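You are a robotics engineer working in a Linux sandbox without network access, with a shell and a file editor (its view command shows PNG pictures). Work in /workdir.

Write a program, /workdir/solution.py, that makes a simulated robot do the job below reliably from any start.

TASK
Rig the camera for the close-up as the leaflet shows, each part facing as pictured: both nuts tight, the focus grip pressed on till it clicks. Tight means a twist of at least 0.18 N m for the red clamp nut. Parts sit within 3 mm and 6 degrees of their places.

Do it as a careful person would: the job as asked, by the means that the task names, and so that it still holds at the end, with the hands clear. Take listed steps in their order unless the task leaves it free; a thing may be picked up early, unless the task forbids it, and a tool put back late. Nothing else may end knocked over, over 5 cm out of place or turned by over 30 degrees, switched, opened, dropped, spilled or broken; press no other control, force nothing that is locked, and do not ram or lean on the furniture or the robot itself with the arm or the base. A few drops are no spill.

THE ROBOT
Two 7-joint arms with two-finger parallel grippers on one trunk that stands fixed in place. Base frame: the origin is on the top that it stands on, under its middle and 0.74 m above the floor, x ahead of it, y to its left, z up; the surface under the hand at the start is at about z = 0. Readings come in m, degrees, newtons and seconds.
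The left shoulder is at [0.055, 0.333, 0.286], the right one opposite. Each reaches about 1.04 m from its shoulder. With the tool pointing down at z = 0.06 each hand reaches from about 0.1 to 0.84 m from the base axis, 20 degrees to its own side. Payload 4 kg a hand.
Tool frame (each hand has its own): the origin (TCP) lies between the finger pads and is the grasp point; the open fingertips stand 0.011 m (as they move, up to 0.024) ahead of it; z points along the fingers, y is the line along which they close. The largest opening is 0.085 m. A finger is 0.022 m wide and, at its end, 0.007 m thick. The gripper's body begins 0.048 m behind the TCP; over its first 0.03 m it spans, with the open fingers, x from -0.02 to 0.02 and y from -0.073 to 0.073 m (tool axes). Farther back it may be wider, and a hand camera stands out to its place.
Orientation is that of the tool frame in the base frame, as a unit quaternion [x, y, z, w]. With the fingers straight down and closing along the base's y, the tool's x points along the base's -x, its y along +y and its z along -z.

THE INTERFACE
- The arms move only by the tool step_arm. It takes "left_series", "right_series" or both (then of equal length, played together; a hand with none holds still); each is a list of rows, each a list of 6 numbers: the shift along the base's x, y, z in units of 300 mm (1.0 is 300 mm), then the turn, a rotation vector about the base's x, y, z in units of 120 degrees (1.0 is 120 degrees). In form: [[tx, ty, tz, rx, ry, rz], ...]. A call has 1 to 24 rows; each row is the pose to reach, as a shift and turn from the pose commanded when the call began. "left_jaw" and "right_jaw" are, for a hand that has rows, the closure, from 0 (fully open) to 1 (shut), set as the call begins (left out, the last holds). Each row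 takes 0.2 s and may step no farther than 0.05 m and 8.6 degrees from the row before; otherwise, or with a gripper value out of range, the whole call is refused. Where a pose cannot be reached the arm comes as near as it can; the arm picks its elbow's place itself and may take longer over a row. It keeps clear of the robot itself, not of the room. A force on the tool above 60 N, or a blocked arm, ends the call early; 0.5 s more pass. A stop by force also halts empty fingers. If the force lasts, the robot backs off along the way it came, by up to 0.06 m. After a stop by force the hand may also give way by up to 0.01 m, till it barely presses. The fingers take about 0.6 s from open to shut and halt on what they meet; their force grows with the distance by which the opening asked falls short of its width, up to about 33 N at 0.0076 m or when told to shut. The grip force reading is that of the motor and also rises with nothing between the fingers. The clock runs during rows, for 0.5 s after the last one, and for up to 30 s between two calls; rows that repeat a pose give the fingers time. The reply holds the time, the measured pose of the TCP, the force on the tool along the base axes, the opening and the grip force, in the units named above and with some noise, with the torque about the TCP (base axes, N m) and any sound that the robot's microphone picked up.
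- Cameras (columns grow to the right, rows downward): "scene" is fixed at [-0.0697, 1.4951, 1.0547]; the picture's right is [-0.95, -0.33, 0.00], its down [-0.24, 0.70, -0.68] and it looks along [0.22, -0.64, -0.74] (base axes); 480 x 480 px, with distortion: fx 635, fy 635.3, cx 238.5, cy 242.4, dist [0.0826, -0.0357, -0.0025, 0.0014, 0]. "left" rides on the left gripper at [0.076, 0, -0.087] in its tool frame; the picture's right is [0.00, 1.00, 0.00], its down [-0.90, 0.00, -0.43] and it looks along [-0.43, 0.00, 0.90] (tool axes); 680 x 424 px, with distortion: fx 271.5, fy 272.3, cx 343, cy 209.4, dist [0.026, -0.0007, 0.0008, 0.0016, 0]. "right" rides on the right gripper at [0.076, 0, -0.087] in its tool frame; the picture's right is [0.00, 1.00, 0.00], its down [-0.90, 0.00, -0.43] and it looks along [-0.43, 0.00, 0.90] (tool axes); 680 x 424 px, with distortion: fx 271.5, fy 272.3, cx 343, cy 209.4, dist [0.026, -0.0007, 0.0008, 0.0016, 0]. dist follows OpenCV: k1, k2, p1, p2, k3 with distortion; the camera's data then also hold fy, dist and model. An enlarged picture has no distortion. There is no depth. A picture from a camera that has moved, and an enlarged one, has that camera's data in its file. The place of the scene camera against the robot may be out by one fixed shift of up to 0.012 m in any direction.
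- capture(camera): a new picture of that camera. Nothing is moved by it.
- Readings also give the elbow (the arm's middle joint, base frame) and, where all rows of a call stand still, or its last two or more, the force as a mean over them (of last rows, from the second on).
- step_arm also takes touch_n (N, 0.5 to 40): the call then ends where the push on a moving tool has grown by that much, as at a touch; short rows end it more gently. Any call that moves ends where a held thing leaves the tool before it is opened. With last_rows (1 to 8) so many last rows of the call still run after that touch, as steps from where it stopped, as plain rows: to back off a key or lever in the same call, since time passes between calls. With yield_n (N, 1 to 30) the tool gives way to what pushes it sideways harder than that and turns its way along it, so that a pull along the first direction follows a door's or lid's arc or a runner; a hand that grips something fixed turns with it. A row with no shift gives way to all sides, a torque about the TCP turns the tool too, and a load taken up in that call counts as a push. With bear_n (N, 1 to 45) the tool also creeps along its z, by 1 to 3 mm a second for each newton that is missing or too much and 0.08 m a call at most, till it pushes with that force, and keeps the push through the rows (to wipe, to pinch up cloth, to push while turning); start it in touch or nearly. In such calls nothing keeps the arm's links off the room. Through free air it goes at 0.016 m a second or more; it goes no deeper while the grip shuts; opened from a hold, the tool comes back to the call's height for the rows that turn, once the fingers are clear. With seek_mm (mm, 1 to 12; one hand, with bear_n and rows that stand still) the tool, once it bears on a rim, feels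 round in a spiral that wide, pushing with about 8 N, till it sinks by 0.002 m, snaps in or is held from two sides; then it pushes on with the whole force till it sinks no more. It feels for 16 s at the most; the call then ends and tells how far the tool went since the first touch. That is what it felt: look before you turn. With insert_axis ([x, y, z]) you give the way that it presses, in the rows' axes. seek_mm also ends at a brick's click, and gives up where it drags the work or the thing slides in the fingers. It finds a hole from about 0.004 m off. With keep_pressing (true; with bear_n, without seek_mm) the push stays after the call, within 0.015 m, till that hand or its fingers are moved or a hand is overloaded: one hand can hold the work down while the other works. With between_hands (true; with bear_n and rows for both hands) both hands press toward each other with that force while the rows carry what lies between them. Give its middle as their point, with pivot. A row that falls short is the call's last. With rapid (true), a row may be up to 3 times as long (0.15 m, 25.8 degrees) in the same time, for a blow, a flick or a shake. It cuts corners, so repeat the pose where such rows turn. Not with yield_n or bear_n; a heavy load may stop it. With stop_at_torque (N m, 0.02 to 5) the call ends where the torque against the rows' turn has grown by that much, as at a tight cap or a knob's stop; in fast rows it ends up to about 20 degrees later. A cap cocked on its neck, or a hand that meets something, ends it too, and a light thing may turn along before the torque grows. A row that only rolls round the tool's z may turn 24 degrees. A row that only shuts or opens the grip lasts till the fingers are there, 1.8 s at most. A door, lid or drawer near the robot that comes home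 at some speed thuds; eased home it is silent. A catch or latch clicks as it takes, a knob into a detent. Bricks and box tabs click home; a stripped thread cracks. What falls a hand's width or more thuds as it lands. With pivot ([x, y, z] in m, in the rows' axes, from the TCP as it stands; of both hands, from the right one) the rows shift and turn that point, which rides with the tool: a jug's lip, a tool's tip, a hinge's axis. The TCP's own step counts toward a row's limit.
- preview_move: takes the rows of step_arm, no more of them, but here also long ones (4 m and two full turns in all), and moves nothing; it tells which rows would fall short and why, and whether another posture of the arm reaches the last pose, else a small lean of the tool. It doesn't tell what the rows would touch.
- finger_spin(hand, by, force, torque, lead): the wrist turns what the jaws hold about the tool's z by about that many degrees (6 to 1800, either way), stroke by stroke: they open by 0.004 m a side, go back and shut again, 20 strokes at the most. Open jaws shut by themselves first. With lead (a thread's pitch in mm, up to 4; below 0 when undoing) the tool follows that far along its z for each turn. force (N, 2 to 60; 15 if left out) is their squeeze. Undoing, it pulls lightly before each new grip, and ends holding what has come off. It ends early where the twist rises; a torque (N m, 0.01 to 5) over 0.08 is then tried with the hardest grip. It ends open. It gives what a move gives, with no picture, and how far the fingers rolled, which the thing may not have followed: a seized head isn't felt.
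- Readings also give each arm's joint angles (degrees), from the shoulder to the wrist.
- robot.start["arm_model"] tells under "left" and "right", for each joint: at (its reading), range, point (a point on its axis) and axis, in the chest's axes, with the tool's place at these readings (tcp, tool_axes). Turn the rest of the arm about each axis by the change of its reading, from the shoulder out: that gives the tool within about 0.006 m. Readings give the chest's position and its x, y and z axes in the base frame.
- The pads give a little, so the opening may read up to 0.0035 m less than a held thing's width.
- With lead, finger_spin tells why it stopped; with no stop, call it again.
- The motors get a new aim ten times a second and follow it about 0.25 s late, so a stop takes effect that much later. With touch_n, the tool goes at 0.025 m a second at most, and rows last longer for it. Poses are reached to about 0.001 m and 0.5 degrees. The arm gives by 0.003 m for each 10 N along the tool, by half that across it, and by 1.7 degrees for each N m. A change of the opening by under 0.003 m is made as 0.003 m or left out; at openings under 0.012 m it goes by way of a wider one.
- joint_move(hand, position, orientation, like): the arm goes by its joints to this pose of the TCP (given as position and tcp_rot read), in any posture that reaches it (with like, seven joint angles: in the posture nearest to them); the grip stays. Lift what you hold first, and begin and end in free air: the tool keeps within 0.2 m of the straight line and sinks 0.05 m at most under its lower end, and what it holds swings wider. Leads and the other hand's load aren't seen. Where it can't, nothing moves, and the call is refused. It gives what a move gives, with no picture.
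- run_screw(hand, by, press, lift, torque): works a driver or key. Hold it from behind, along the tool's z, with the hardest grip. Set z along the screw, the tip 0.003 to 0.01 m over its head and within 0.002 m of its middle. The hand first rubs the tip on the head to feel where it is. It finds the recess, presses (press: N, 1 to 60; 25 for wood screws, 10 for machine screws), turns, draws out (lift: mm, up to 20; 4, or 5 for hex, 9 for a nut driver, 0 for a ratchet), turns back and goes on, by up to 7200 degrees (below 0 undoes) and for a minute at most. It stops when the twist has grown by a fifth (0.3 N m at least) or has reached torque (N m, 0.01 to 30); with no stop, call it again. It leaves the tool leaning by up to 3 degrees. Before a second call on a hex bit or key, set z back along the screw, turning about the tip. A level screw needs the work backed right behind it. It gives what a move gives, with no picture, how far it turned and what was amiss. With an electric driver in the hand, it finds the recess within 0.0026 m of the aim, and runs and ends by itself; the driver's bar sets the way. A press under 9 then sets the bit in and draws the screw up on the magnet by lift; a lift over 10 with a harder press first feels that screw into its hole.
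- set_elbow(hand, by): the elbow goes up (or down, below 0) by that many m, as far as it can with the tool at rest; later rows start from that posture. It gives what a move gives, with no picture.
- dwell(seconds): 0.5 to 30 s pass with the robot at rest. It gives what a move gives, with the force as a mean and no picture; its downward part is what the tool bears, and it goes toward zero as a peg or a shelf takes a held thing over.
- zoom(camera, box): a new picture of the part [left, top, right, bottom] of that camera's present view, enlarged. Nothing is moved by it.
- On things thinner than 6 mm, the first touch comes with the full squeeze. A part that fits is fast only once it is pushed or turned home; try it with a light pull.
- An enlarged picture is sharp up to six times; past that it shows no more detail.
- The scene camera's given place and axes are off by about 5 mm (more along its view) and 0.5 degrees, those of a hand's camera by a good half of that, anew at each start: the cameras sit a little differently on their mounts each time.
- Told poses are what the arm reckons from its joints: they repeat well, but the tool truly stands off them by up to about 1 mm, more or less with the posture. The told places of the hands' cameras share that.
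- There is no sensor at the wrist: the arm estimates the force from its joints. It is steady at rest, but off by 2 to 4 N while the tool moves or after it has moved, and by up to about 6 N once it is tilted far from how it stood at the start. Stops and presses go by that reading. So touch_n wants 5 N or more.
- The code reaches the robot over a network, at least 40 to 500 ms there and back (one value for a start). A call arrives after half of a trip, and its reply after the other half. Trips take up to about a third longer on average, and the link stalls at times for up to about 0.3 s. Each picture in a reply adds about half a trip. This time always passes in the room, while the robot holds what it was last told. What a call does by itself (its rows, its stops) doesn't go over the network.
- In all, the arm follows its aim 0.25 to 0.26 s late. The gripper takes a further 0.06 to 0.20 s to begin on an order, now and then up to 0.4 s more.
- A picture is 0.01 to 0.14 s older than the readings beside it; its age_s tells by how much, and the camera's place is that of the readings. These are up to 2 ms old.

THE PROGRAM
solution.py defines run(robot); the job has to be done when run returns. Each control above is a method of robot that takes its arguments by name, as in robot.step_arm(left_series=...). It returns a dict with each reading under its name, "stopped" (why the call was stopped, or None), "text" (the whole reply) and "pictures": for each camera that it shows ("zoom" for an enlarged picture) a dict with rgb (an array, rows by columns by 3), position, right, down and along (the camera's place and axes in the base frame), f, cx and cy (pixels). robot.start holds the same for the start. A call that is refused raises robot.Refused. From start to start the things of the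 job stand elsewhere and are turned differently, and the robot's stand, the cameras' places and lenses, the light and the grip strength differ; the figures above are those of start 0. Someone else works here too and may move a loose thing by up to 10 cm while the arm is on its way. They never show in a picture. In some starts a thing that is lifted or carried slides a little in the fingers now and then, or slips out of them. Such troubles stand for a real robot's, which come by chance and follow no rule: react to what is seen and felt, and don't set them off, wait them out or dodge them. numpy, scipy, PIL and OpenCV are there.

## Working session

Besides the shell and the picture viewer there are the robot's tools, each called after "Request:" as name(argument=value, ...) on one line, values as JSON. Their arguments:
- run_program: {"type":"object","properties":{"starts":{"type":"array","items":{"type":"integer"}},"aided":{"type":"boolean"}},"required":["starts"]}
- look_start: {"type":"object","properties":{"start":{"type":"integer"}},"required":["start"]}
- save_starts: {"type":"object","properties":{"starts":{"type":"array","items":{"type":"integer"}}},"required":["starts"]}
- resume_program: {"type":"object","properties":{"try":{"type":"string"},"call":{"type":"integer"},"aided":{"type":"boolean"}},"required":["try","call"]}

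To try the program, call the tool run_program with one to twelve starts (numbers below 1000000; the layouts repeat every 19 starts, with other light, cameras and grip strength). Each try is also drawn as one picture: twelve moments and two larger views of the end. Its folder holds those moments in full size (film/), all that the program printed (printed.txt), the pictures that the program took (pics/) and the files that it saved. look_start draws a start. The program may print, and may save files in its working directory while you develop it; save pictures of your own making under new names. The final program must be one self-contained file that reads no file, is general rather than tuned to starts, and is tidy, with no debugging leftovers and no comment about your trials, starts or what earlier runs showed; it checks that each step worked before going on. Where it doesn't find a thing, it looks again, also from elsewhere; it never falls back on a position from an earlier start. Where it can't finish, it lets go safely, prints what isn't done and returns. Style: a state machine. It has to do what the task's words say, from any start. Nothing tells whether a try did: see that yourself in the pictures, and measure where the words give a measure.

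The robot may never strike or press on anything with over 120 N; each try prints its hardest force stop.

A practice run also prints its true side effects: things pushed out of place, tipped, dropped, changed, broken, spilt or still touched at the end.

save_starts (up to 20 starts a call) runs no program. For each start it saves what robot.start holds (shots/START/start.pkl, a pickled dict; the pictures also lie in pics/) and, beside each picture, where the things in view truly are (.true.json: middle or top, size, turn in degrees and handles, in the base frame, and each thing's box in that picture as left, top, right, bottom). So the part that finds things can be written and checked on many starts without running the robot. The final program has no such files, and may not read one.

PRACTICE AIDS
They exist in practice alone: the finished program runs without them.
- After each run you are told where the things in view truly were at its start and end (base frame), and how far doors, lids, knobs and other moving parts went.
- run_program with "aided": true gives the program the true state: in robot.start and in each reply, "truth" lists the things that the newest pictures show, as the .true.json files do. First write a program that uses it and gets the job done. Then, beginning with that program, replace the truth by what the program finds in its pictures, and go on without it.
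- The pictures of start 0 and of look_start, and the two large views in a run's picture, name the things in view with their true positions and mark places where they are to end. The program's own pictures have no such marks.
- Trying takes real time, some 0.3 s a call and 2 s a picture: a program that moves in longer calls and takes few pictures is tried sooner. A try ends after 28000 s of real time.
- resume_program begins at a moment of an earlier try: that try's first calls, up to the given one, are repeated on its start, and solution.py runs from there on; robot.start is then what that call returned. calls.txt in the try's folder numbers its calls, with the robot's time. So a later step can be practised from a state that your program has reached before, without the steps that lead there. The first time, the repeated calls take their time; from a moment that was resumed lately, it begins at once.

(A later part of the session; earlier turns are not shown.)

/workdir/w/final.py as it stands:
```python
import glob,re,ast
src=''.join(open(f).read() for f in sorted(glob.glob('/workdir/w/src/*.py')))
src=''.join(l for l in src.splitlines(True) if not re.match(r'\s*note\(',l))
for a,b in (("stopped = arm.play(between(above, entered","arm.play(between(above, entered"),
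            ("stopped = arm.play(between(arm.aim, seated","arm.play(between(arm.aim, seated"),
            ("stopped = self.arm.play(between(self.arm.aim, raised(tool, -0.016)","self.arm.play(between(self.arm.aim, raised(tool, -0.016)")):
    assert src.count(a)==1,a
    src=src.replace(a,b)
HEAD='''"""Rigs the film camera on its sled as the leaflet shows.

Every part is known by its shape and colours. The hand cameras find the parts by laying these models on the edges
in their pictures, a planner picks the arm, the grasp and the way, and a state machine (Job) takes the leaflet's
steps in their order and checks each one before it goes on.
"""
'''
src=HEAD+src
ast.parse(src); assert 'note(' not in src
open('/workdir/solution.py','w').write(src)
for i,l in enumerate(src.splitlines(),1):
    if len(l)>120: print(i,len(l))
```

```bash
cd /workdir; cat w/src/70_pilot.py
```

```text
# ---------------------------------------------------------------- moving and measuring

SURVEY_HEIGHT = 0.36
FIRST_STOPS = ((0.3, 60, 0), (0.55, 35, 12), (0.3, 10, 0), (0.55, -2, 12), (0.3, -35, 0))
MORE_STOPS = ((0.56, -35, 15), (0.68, -55, 25), (0.45, -68, 0), (0.53, 70, 12), (0.3, 100, 0))
TOUCH = 7.0

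# How freely a fit may move a thing that is expected to be so.
ASSEMBLED = slack(1.5, 1.5, 0.5, 0.15, 0.15, 0.6)
MEASURED = slack(0.3, 0.3, 0.1, 0.2, 0.2, 0.4)
SEATED = slack(0.8, 0.8, 3, 1.5, 1.5, 1.5)
TIPPING = slack(0.3, 0.3, 2, 3, 3, 0.4)
GRIPPED = slack(2, 0.5, 0.4, 0.3, 0.7, 0.5)
CARRIED = slack(0.3, 0.3, 0.8, 0.3, 1.2, 0.4)

# How a part may slide between the pads: down and aside (mm), round (degrees), the fit's freedom, and the doubt of it.
SLIDES = ([(down, 0, 0, slack(0.3, 0.3, 2, 0.3, 1, 0.4), 1.07) for down in (2.5, 5, 7.5, 10, 13, -3)]
          + [(0, aside, 0, slack(3, 0.3, 1, 0.3, 1, 0.4), 1.14) for aside in (-6, -3, 3, 6)]
          + [(down, 0, angle, slack(0.3, 0.3, 2, 0.3, 5, 0.4), 1.14)
             for down in (0, 4) for angle in (-12, -7, -3, 3, 7, 12)])


class Pilot:
    """Moves one arm at a time while the other rests, and measures things with its camera."""

    def __init__(self, robot):
        self.link = Link(robot)
        self.arms = [Arm(self.link, side) for side in ('left', 'right')]
        self.bench = Bench([arm.shoulder for arm in self.arms])
        self.planner = Planner(self.bench, self.arms)
        self.part, self.held = None, None

    def load(self):
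        """The held part's shape and its pose in the tool's frame, or None."""
        return None if self.held is None else (self.part.shape, self.held)

    def obstacles(self, *without):
        return self.bench.solids(*without, *([] if self.held is None else [self.part]))

    def follow(self, poses, width=None, **options):
        stopped = self.arm.play(poses, width, **options)
        if stopped:
            raise Setback(f'the {self.arm.side} arm stopped: {stopped}')

    def line(self, goal, pace=0.03, width=None, **options):
        """A straight move; pace is the length of a row."""
        self.follow(between(self.arm.aim, goal, pace), width, **options)

    def way_to(self, goal, opening=FULL_OPENING):
        """Poses that lead to the goal, if need be by the arm's rest pose; None if there is no free way."""
        def route(start, end):
            width = opening if self.held is None else self.arm.width
            return self.planner.route(self.arm, start, end, width, self.obstacles(), self.load())

        direct, rest = route(self.arm.aim, goal), self.planner.rests[self.arm]
        legs = [direct] if direct else [route(self.arm.aim, rest), route(rest, goal)]
        return sum(legs, []) if all(legs) else None

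    def reach(self, goal, opening=FULL_OPENING):
        """Goes to the goal with the held part, or else at this opening; tells whether there was a free way."""
        poses = goal is not None and self.way_to(goal, opening)
        if poses:
            self.follow(poses, opening if self.held is None else None)
            self.arm.raise_elbow()
        return bool(poses)

    def travel(self, goal, opening=FULL_OPENING):
        if not self.reach(goal, opening):
            raise Setback('there is no free way')

    def rest_pose(self, arm):
        """Folded and high: the left arm turned aside, the right one no farther than the kit needs."""
        if arm.side == 'left':
            return arm.at_polar(0.3, 100, SURVEY_HEIGHT, 280)
        aside = self.bench.sled.frame[1, 3] - 0.62 - arm.shoulder[1]
        bearing = math.degrees(math.asin(np.clip(aside / 0.27, -0.87, 0.77)))
        return arm.at_polar(0.27, bearing, SURVEY_HEIGHT, bearing + 180)

    def park(self):
        self.travel(self.planner.rests[self.arm])

    def use(self, arm):
        if arm is not self.arm:
            self.park()
            self.arm = arm
        if arm.is_twisted():
            with suppress(Setback):
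                self.park()
            if arm.tool[2, 3] < SURVEY_HEIGHT - 0.02:
                self.line(raised(arm.aim, SURVEY_HEIGHT - arm.tool[2, 3]))
            arm.untwist(self.planner.rests[arm])

    def use_eye(self, place):
        """Takes the left arm, whose camera is the better known, if it can look down on the place."""
        left = self.arms[0]
        self.use(left if left.posture(tool_pose(place + UP * 0.15, 180)) else self.arm)

    def fold(self):
        """Raises both hands and draws the right one in, before anything is known of the table."""
        for self.arm in self.arms[::-1]:
            place = self.arm.polar(self.arm.tool)
            place[2] = SURVEY_HEIGHT
            self.line(self.arm.at_polar(*place), 0.04, FULL_OPENING)
            if self.arm.side == 'right':
                self.line(self.arm.at_polar(0.27, *place[1:]), 0.04)
            self.planner.rests[self.arm] = self.arm.tool

    def make_room(self):
        """Turns the right arm out of the kit's part of the table."""
        left, right = self.arms
        self.arm = right
        self.follow(right.swing(right.tool, self.rest_pose(right)))
        right.raise_elbow()
        self.arm = left
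        self.planner.rests = {arm: self.rest_pose(arm) for arm in self.arms}

    def look(self, points=None, margin=0.012):
        view = self.arm.look(points, margin)
        view.blockers += self.bench.robot
        return view

    def look_at(self, thing, margin=0.012):
        return self.look(apply(thing.frame, thing.shape.corners), margin)

    def near_pads(self, frame):
        """The part's corners at this pose, as far as they lie near the pads."""
        return np.clip(apply(frame, self.part.shape.corners), *(self.arm.tool[:3, 3] + side for side in both(0.09)))

    def hide_load(self, view):
        """Counts the held part among what blocks the view."""
        if self.held is not None:
            view.blockers.append((self.part.shape, view.tool @ self.held))
        return view

    def look_across(self, thing, tool, margin):
        """A picture of the thing with the hand turned a quarter from this pose, as a list of one or none."""
        roll = (self.arm.posture(tool) or [np.zeros(7)])[0][6] * self.arm.sign
        side = self.planner.vantage(self.arm, thing.centre, 0.11, yaw_and_lean(tool)[0] + math.copysign(90, roll),
                                    self.obstacles())
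        return [self.look_at(thing, margin)] if self.reach(side) else []

    def tour(self, stops, turned=0):
        """Whole pictures from high stops (radius, bearing, lean) of the left arm that lie over the kit."""
        self.use(self.arms[0])
        views = []
        for radius, bearing, lean in stops:
            tool = self.arm.at_polar(radius, bearing, SURVEY_HEIGHT + 0.01, bearing + 180 + turned, 0, lean)
            over_kit = all(-0.4 < tool[1, 3] - sled.frame[1, 3] < 0.5 for sled in self.bench.all_of('sled'))
            if over_kit and self.planner.reaches(self.arm, tool) and self.reach(tool):
                views.append(self.look())
        return views

    def circle(self, target, distance, turns, points=None, margin=0.012):
        """Pictures of a place with the hand turned by each of the angles from its middle roll."""
        yaw, views = self.arm.polar(shift(target))[1] + 180, []
        for angle in turns:
            tool = self.planner.vantage(self.arm, target, distance, yaw + angle, self.obstacles(), self.load())
            if self.reach(tool):
                views.append(self.hide_load(self.look(points, margin)))
        return views

    def calibrate_on(self, thing, earlier=()):
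        """Finds how the camera sits on the hand, from pictures all round a thing."""
        height = self.bench.top_of(thing) - thing.centre[2]
        points = thing.centre + np.clip(apply(thing.frame, thing.shape.corners) - thing.centre, -0.08, 0.08)
        views = self.circle(thing.centre, height + 0.06, (-135, -45, 45, 135), points)
        views += self.circle(thing.centre, height + 0.17, (90, -90), points)
        if len(views) >= 3:
            frame, self.arm.correction = calibrate(
                self.bench.pieces(thing), thing.frame, views + list(earlier), self.arm.correction, 8 * MM,
                self.obstacles(*self.bench.family(thing)))
            thing.put(frame, thing.host)
            self.arm.calibrated = thing is self.bench.sled

    def refit(self, thing, views, reach, freedom, *without):
        """Fits a thing with all that is mounted on it; gives its pose and the share of its edges that were found."""
        members = [member for member in self.bench.family(thing) if member not in without]
        pieces = [(member.shape, inverse(thing.frame) @ member.frame) for member in members]
        others = self.obstacles(*members)
        frame = fit(pieces, thing.frame, views, reach, freedom, others)
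        found = edges_of(pieces, frame, views, MM, others)
        return frame, np.concatenate([edges.matched for edges in found]).mean() if found else 0.0

    def measure_sled(self, views, reach, *without):
        """Follows the sled where it has shifted a little; tells whether it was made out."""
        sled = self.bench.sled
        frame, share = self.refit(sled, views, reach, ASSEMBLED, *without)
        note('sled', share, difference(sled.frame, frame) * 1e3)
        if share > 0.4:
            sled.put(frame)
        return share > 0.4

    def find_sled(self):
        """Looks for the sled round the place where it last stood."""
        sled = self.bench.sled
        before, middle = sled.frame, sled.frame[:2, 3]
        views = self.circle(sled.centre, self.bench.top_of(sled) + 0.15, (-80, 0, 80))
        guesses = Sweep(views, middle - 0.14, middle + 0.14, 0.17).search(sled.shape, np.eye(4), 360, 3)
        matches = []
        for guess in [before] + [frame for _, frame in guesses]:
            sled.put(guess)
            matches.append(self.refit(sled, views, 8 * MM, ON_TABLE))
        frame, share = max(matches, key=lambda match: match[1])
        note('find sled', share, difference(before, frame) * 1e3)
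        sled.put(frame if share > 0.35 else before)
        if share <= 0.35:
            raise Setback('the sled is not in sight')

    def fit_load(self, view, held, reach, freedom):
        """Fits the held part, which turns about the pads; its pose is given and returned in the tool's frame."""
        pads = pose(z=fingertip(self.arm.width) - 8 * MM)
        pieces = [(self.part.shape, inverse(pads) @ held)]
        frame = fit(pieces, view.tool @ pads, [view], reach, freedom, self.obstacles(self.part), view.tool[:3, :3])
        return inverse(view.tool) @ frame @ inverse(pads) @ held

    def judge_load(self, view, held):
        return judge(self.part.shape, view.tool @ held, [view], self.obstacles(self.part))

    def rate_load(self, view, held):
        """How well a picture bears out a pose in the hand, with weight on the edges that a slide would move."""
        edges = find_edges(view, self.part.shape, view.tool @ held, MM, self.obstacles(self.part))
        if edges is None:
            return 0.0
        telling, verdict = np.abs(edges.normals @ view.tool[:3, 1]) < 0.7, self.judge_load(view, held)
        return (verdict.edges + edges.matched[telling].sum() / (telling.sum() + 1)) * (0.3 + 0.7 * verdict.colours)

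    def track_load(self, view):
        """The held part's pose in the tool's frame, where it may have slid; of a rod no end is in view."""
        best = self.fit_load(view, self.held, 1.5 * MM, CARRIED)
        rating, pads = self.rate_load(view, best), UP * (fingertip(self.arm.width) - 8 * MM)
        for down, aside, angle, freedom, doubt in SLIDES if self.part.kind != 'rod' else ():
            slide = shift((-view.tool[2, :3] * [down, 0, down] + [aside, 0, 0]) * MM)
            held = self.fit_load(view, swivelled(slide @ self.held, pads, (0, 1, 0), angle), 2.5 * MM, freedom)
            rival = self.rate_load(view, held) / doubt
            if rival > rating:
                best, rating = held, rival
        note('load', self.judge_load(view, best), rating, (best[:3, 3] - self.held[:3, 3]) * 1e3, np.degrees(difference(self.held, best)[3:]))
        return best

    def is_tipped(self, bar, view):
        """Whether the bar has been pushed askew over an edge of the camera."""
        before, level = bar.frame, self.refit(bar, [view], 1.5 * MM, MEASURED)[1]
        fits = []
        for angle in (-3, 3, -6, 6, -9, 9):
            edge = apply(before, (0, -math.copysign(bar.host.shape.high[1], angle), 0))
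            bar.put(swivelled(before, edge, before[:3, 0], angle), bar.host)
            fits.append(self.refit(bar, [view], 2.5 * MM, TIPPING))
        bar.put(before, bar.host)
        frame, share = max(fits, key=lambda pair: pair[1])
        note('bar', level, share, apart(before, frame))
        return level < 0.4 or apart(before, frame)[1] > 2.2 and share > level + 0.1

    def appraise(self, part, goal, views):
        """The verdict on a part that was left at its goal, and its pose: on its seat, or perched on the guides."""
        shape, others, guide = part.shape, self.obstacles(part), KINDS[part.kind].guide * MM
        starts = [raised(goal, guide * share) for share in (0.25, 0.5, 1)]
        for axis, sign in product((1,) if part.kind in ('rod', 'lens') else (0, 1), (-1, 1)):
            angle = min(math.degrees(guide / 1.5 / (shape.high - shape.low)[1 - axis]), 12)
            starts.append(raised(goal, min(guide / 3, 8 * MM)) @ turn(np.eye(3)[axis], sign * angle))
        frames = [fit(alone(shape), goal, views, 3 * MM, SEATED, others)]
        frames += [fit(alone(shape), start, views, 5 * MM, ASKEW, others) for start in starts]
        seated, *rivals = [(judge(shape, frame, views, others), frame) for frame in frames]
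        rival = max(rivals, key=lambda match: match[0].score)
        note('appraise', seated[0], (inverse(goal) @ seated[1])[:3, 3] * 1e3, rival[0], (inverse(goal) @ rival[1])[:3, 3] * 1e3, apart(goal, rival[1])[1])
        return rival if rival[0].edges > seated[0].edges + 0.1 and rival[0].score > seated[0].score else seated
```

```bash
cd /workdir; python3 w/final.py; python3 w/lint.py solution.py; cp solution.py w/final_v11.py; wc -l solution.py; grep -n "note(\|truth\|open(\|pickle\|# *TODO" solution.py | head; python3 -c "import ast,sys; ast.parse(open('solution.py').read())"; diff w/final_v9.py solution.py
```

```text
unused: ['_']
long lines: []
2631 solution.py
Traceback (most recent call last):
  File "/workdir/w/final.py", line 7, in <module>
    assert src.count(a)==1,a
           ^^^^^^^^^^^^^^^
AssertionError: stopped = arm.play(between(above, entered
```

```bash
cd /workdir; cat w/final.py; grep -n "stopped = " w/src/80_job.py
```

```text
import glob,re,ast
src=''.join(open(f).read() for f in sorted(glob.glob('/workdir/w/src/*.py')))
src=''.join(l for l in src.splitlines(True) if not re.match(r'\s*note\(',l))
for a,b in (("stopped = arm.play(between(above, entered","arm.play(between(above, entered"),
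            ("stopped = arm.play(between(arm.aim, seated","arm.play(between(arm.aim, seated"),
            ("stopped = self.arm.play(between(self.arm.aim, raised(tool, -0.016)","self.arm.play(between(self.arm.aim, raised(tool, -0.016)")):
    assert src.count(a)==1,a
    src=src.replace(a,b)
HEAD='''"""Rigs the film camera on its sled as the leaflet shows.

Every part is known by its shape and colours. The hand cameras find the parts by laying these models on the edges
in their pictures, a planner picks the arm, the grasp and the way, and a state machine (Job) takes the leaflet's
steps in their order and checks each one before it goes on.
"""
'''
src=HEAD+src
ast.parse(src); assert 'note(' not in src
open('/workdir/solution.py','w').write(src)
for i,l in enumerate(src.splitlines(),1):
    if len(l)>120: print(i,len(l))
216:        stopped = arm.play(between(arm.aim, tool, 0.005), touch_n=TOUCH)
307:        stopped = arm.play(poses, touch_n=PIN_TOUCH if self.move.host and self.part.kind in PINNED else TOUCH)
320:            stopped = arm.play(between(arm.aim, seated, 0.002), touch_n=2 * TOUCH)
401:        stopped = self.arm.play(between(self.arm.aim, raised(tool, -0.016), 0.0015), touch_n=force)
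```

```bash
cd /workdir; sed -i 's|("stopped = arm.play(between(above, entered","arm.play(between(above, entered")|("stopped = arm.play(poses, touch_n=PIN","arm.play(poses, touch_n=PIN")|' w/final.py; python3 w/final.py && python3 w/lint.py solution.py; cp solution.py w/final_v11.py; wc -l solution.py; grep -n "note(\|truth\|open(\|pickle" solution.py | head; diff w/final_v9.py solution.py
```

```text
unused: ['_']
long lines: []
2648 solution.py
2178a2179
>                 self.bench.rejected.clear()
2287,2289c2288,2291
<         gone = latest.score < 0.3 and latest.edges < 0.6
<         if not by_shape and (verdict.score < 0.36 or verdict.colours < 0.3 or gone):
<             self.bench.rejected.append((part.kind, before))
---
>         unlike = verdict.score < 0.36 or verdict.colours < 0.3
>         gone = latest.score < 0.3 and latest.edges < 0.6 and self.setbacks[self.step] < 2
>         if not by_shape and (unlike or gone):
>             self.bench.rejected += [(part.kind, before)] if unlike else []
2402,2403c2404,2409
<         force = PIN_TOUCH if self.move.host and self.part.kind in PINNED else TOUCH
<         arm.play(between(above, entered, 0.0015) + between(entered, seated, 0.003), touch_n=force)
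---
>         poses = between(above, entered, 0.0015) + between(entered, seated, 0.003)
>         if self.move.host and self.move.host.kind == 'floodlight':
>             if not self.enters_freely(entered):
>                 return self.retry
>             poses = between(arm.aim, seated, 0.003)
>         arm.play(poses, touch_n=PIN_TOUCH if self.move.host and self.part.kind in PINNED else TOUCH)
2416a2423,2433
> 
>     def enters_freely(self, entered):
>         """Goes into the floodlight's slot by sight, since the bar under it would tip before a touch is felt."""
>         bar = self.move.host.host
>         for tool in (entered, raised(entered, -5 * MM)):
>             if self.arm.play(between(self.arm.aim, tool, 0.0015), touch_n=TOUCH):
>                 return False
>             view = self.look(np.vstack([apply(thing.frame, thing.shape.corners) for thing in (bar, self.move.host)]))
>             if self.is_tipped(bar, self.hide_load(view)):
>                 return False
>         return True
```

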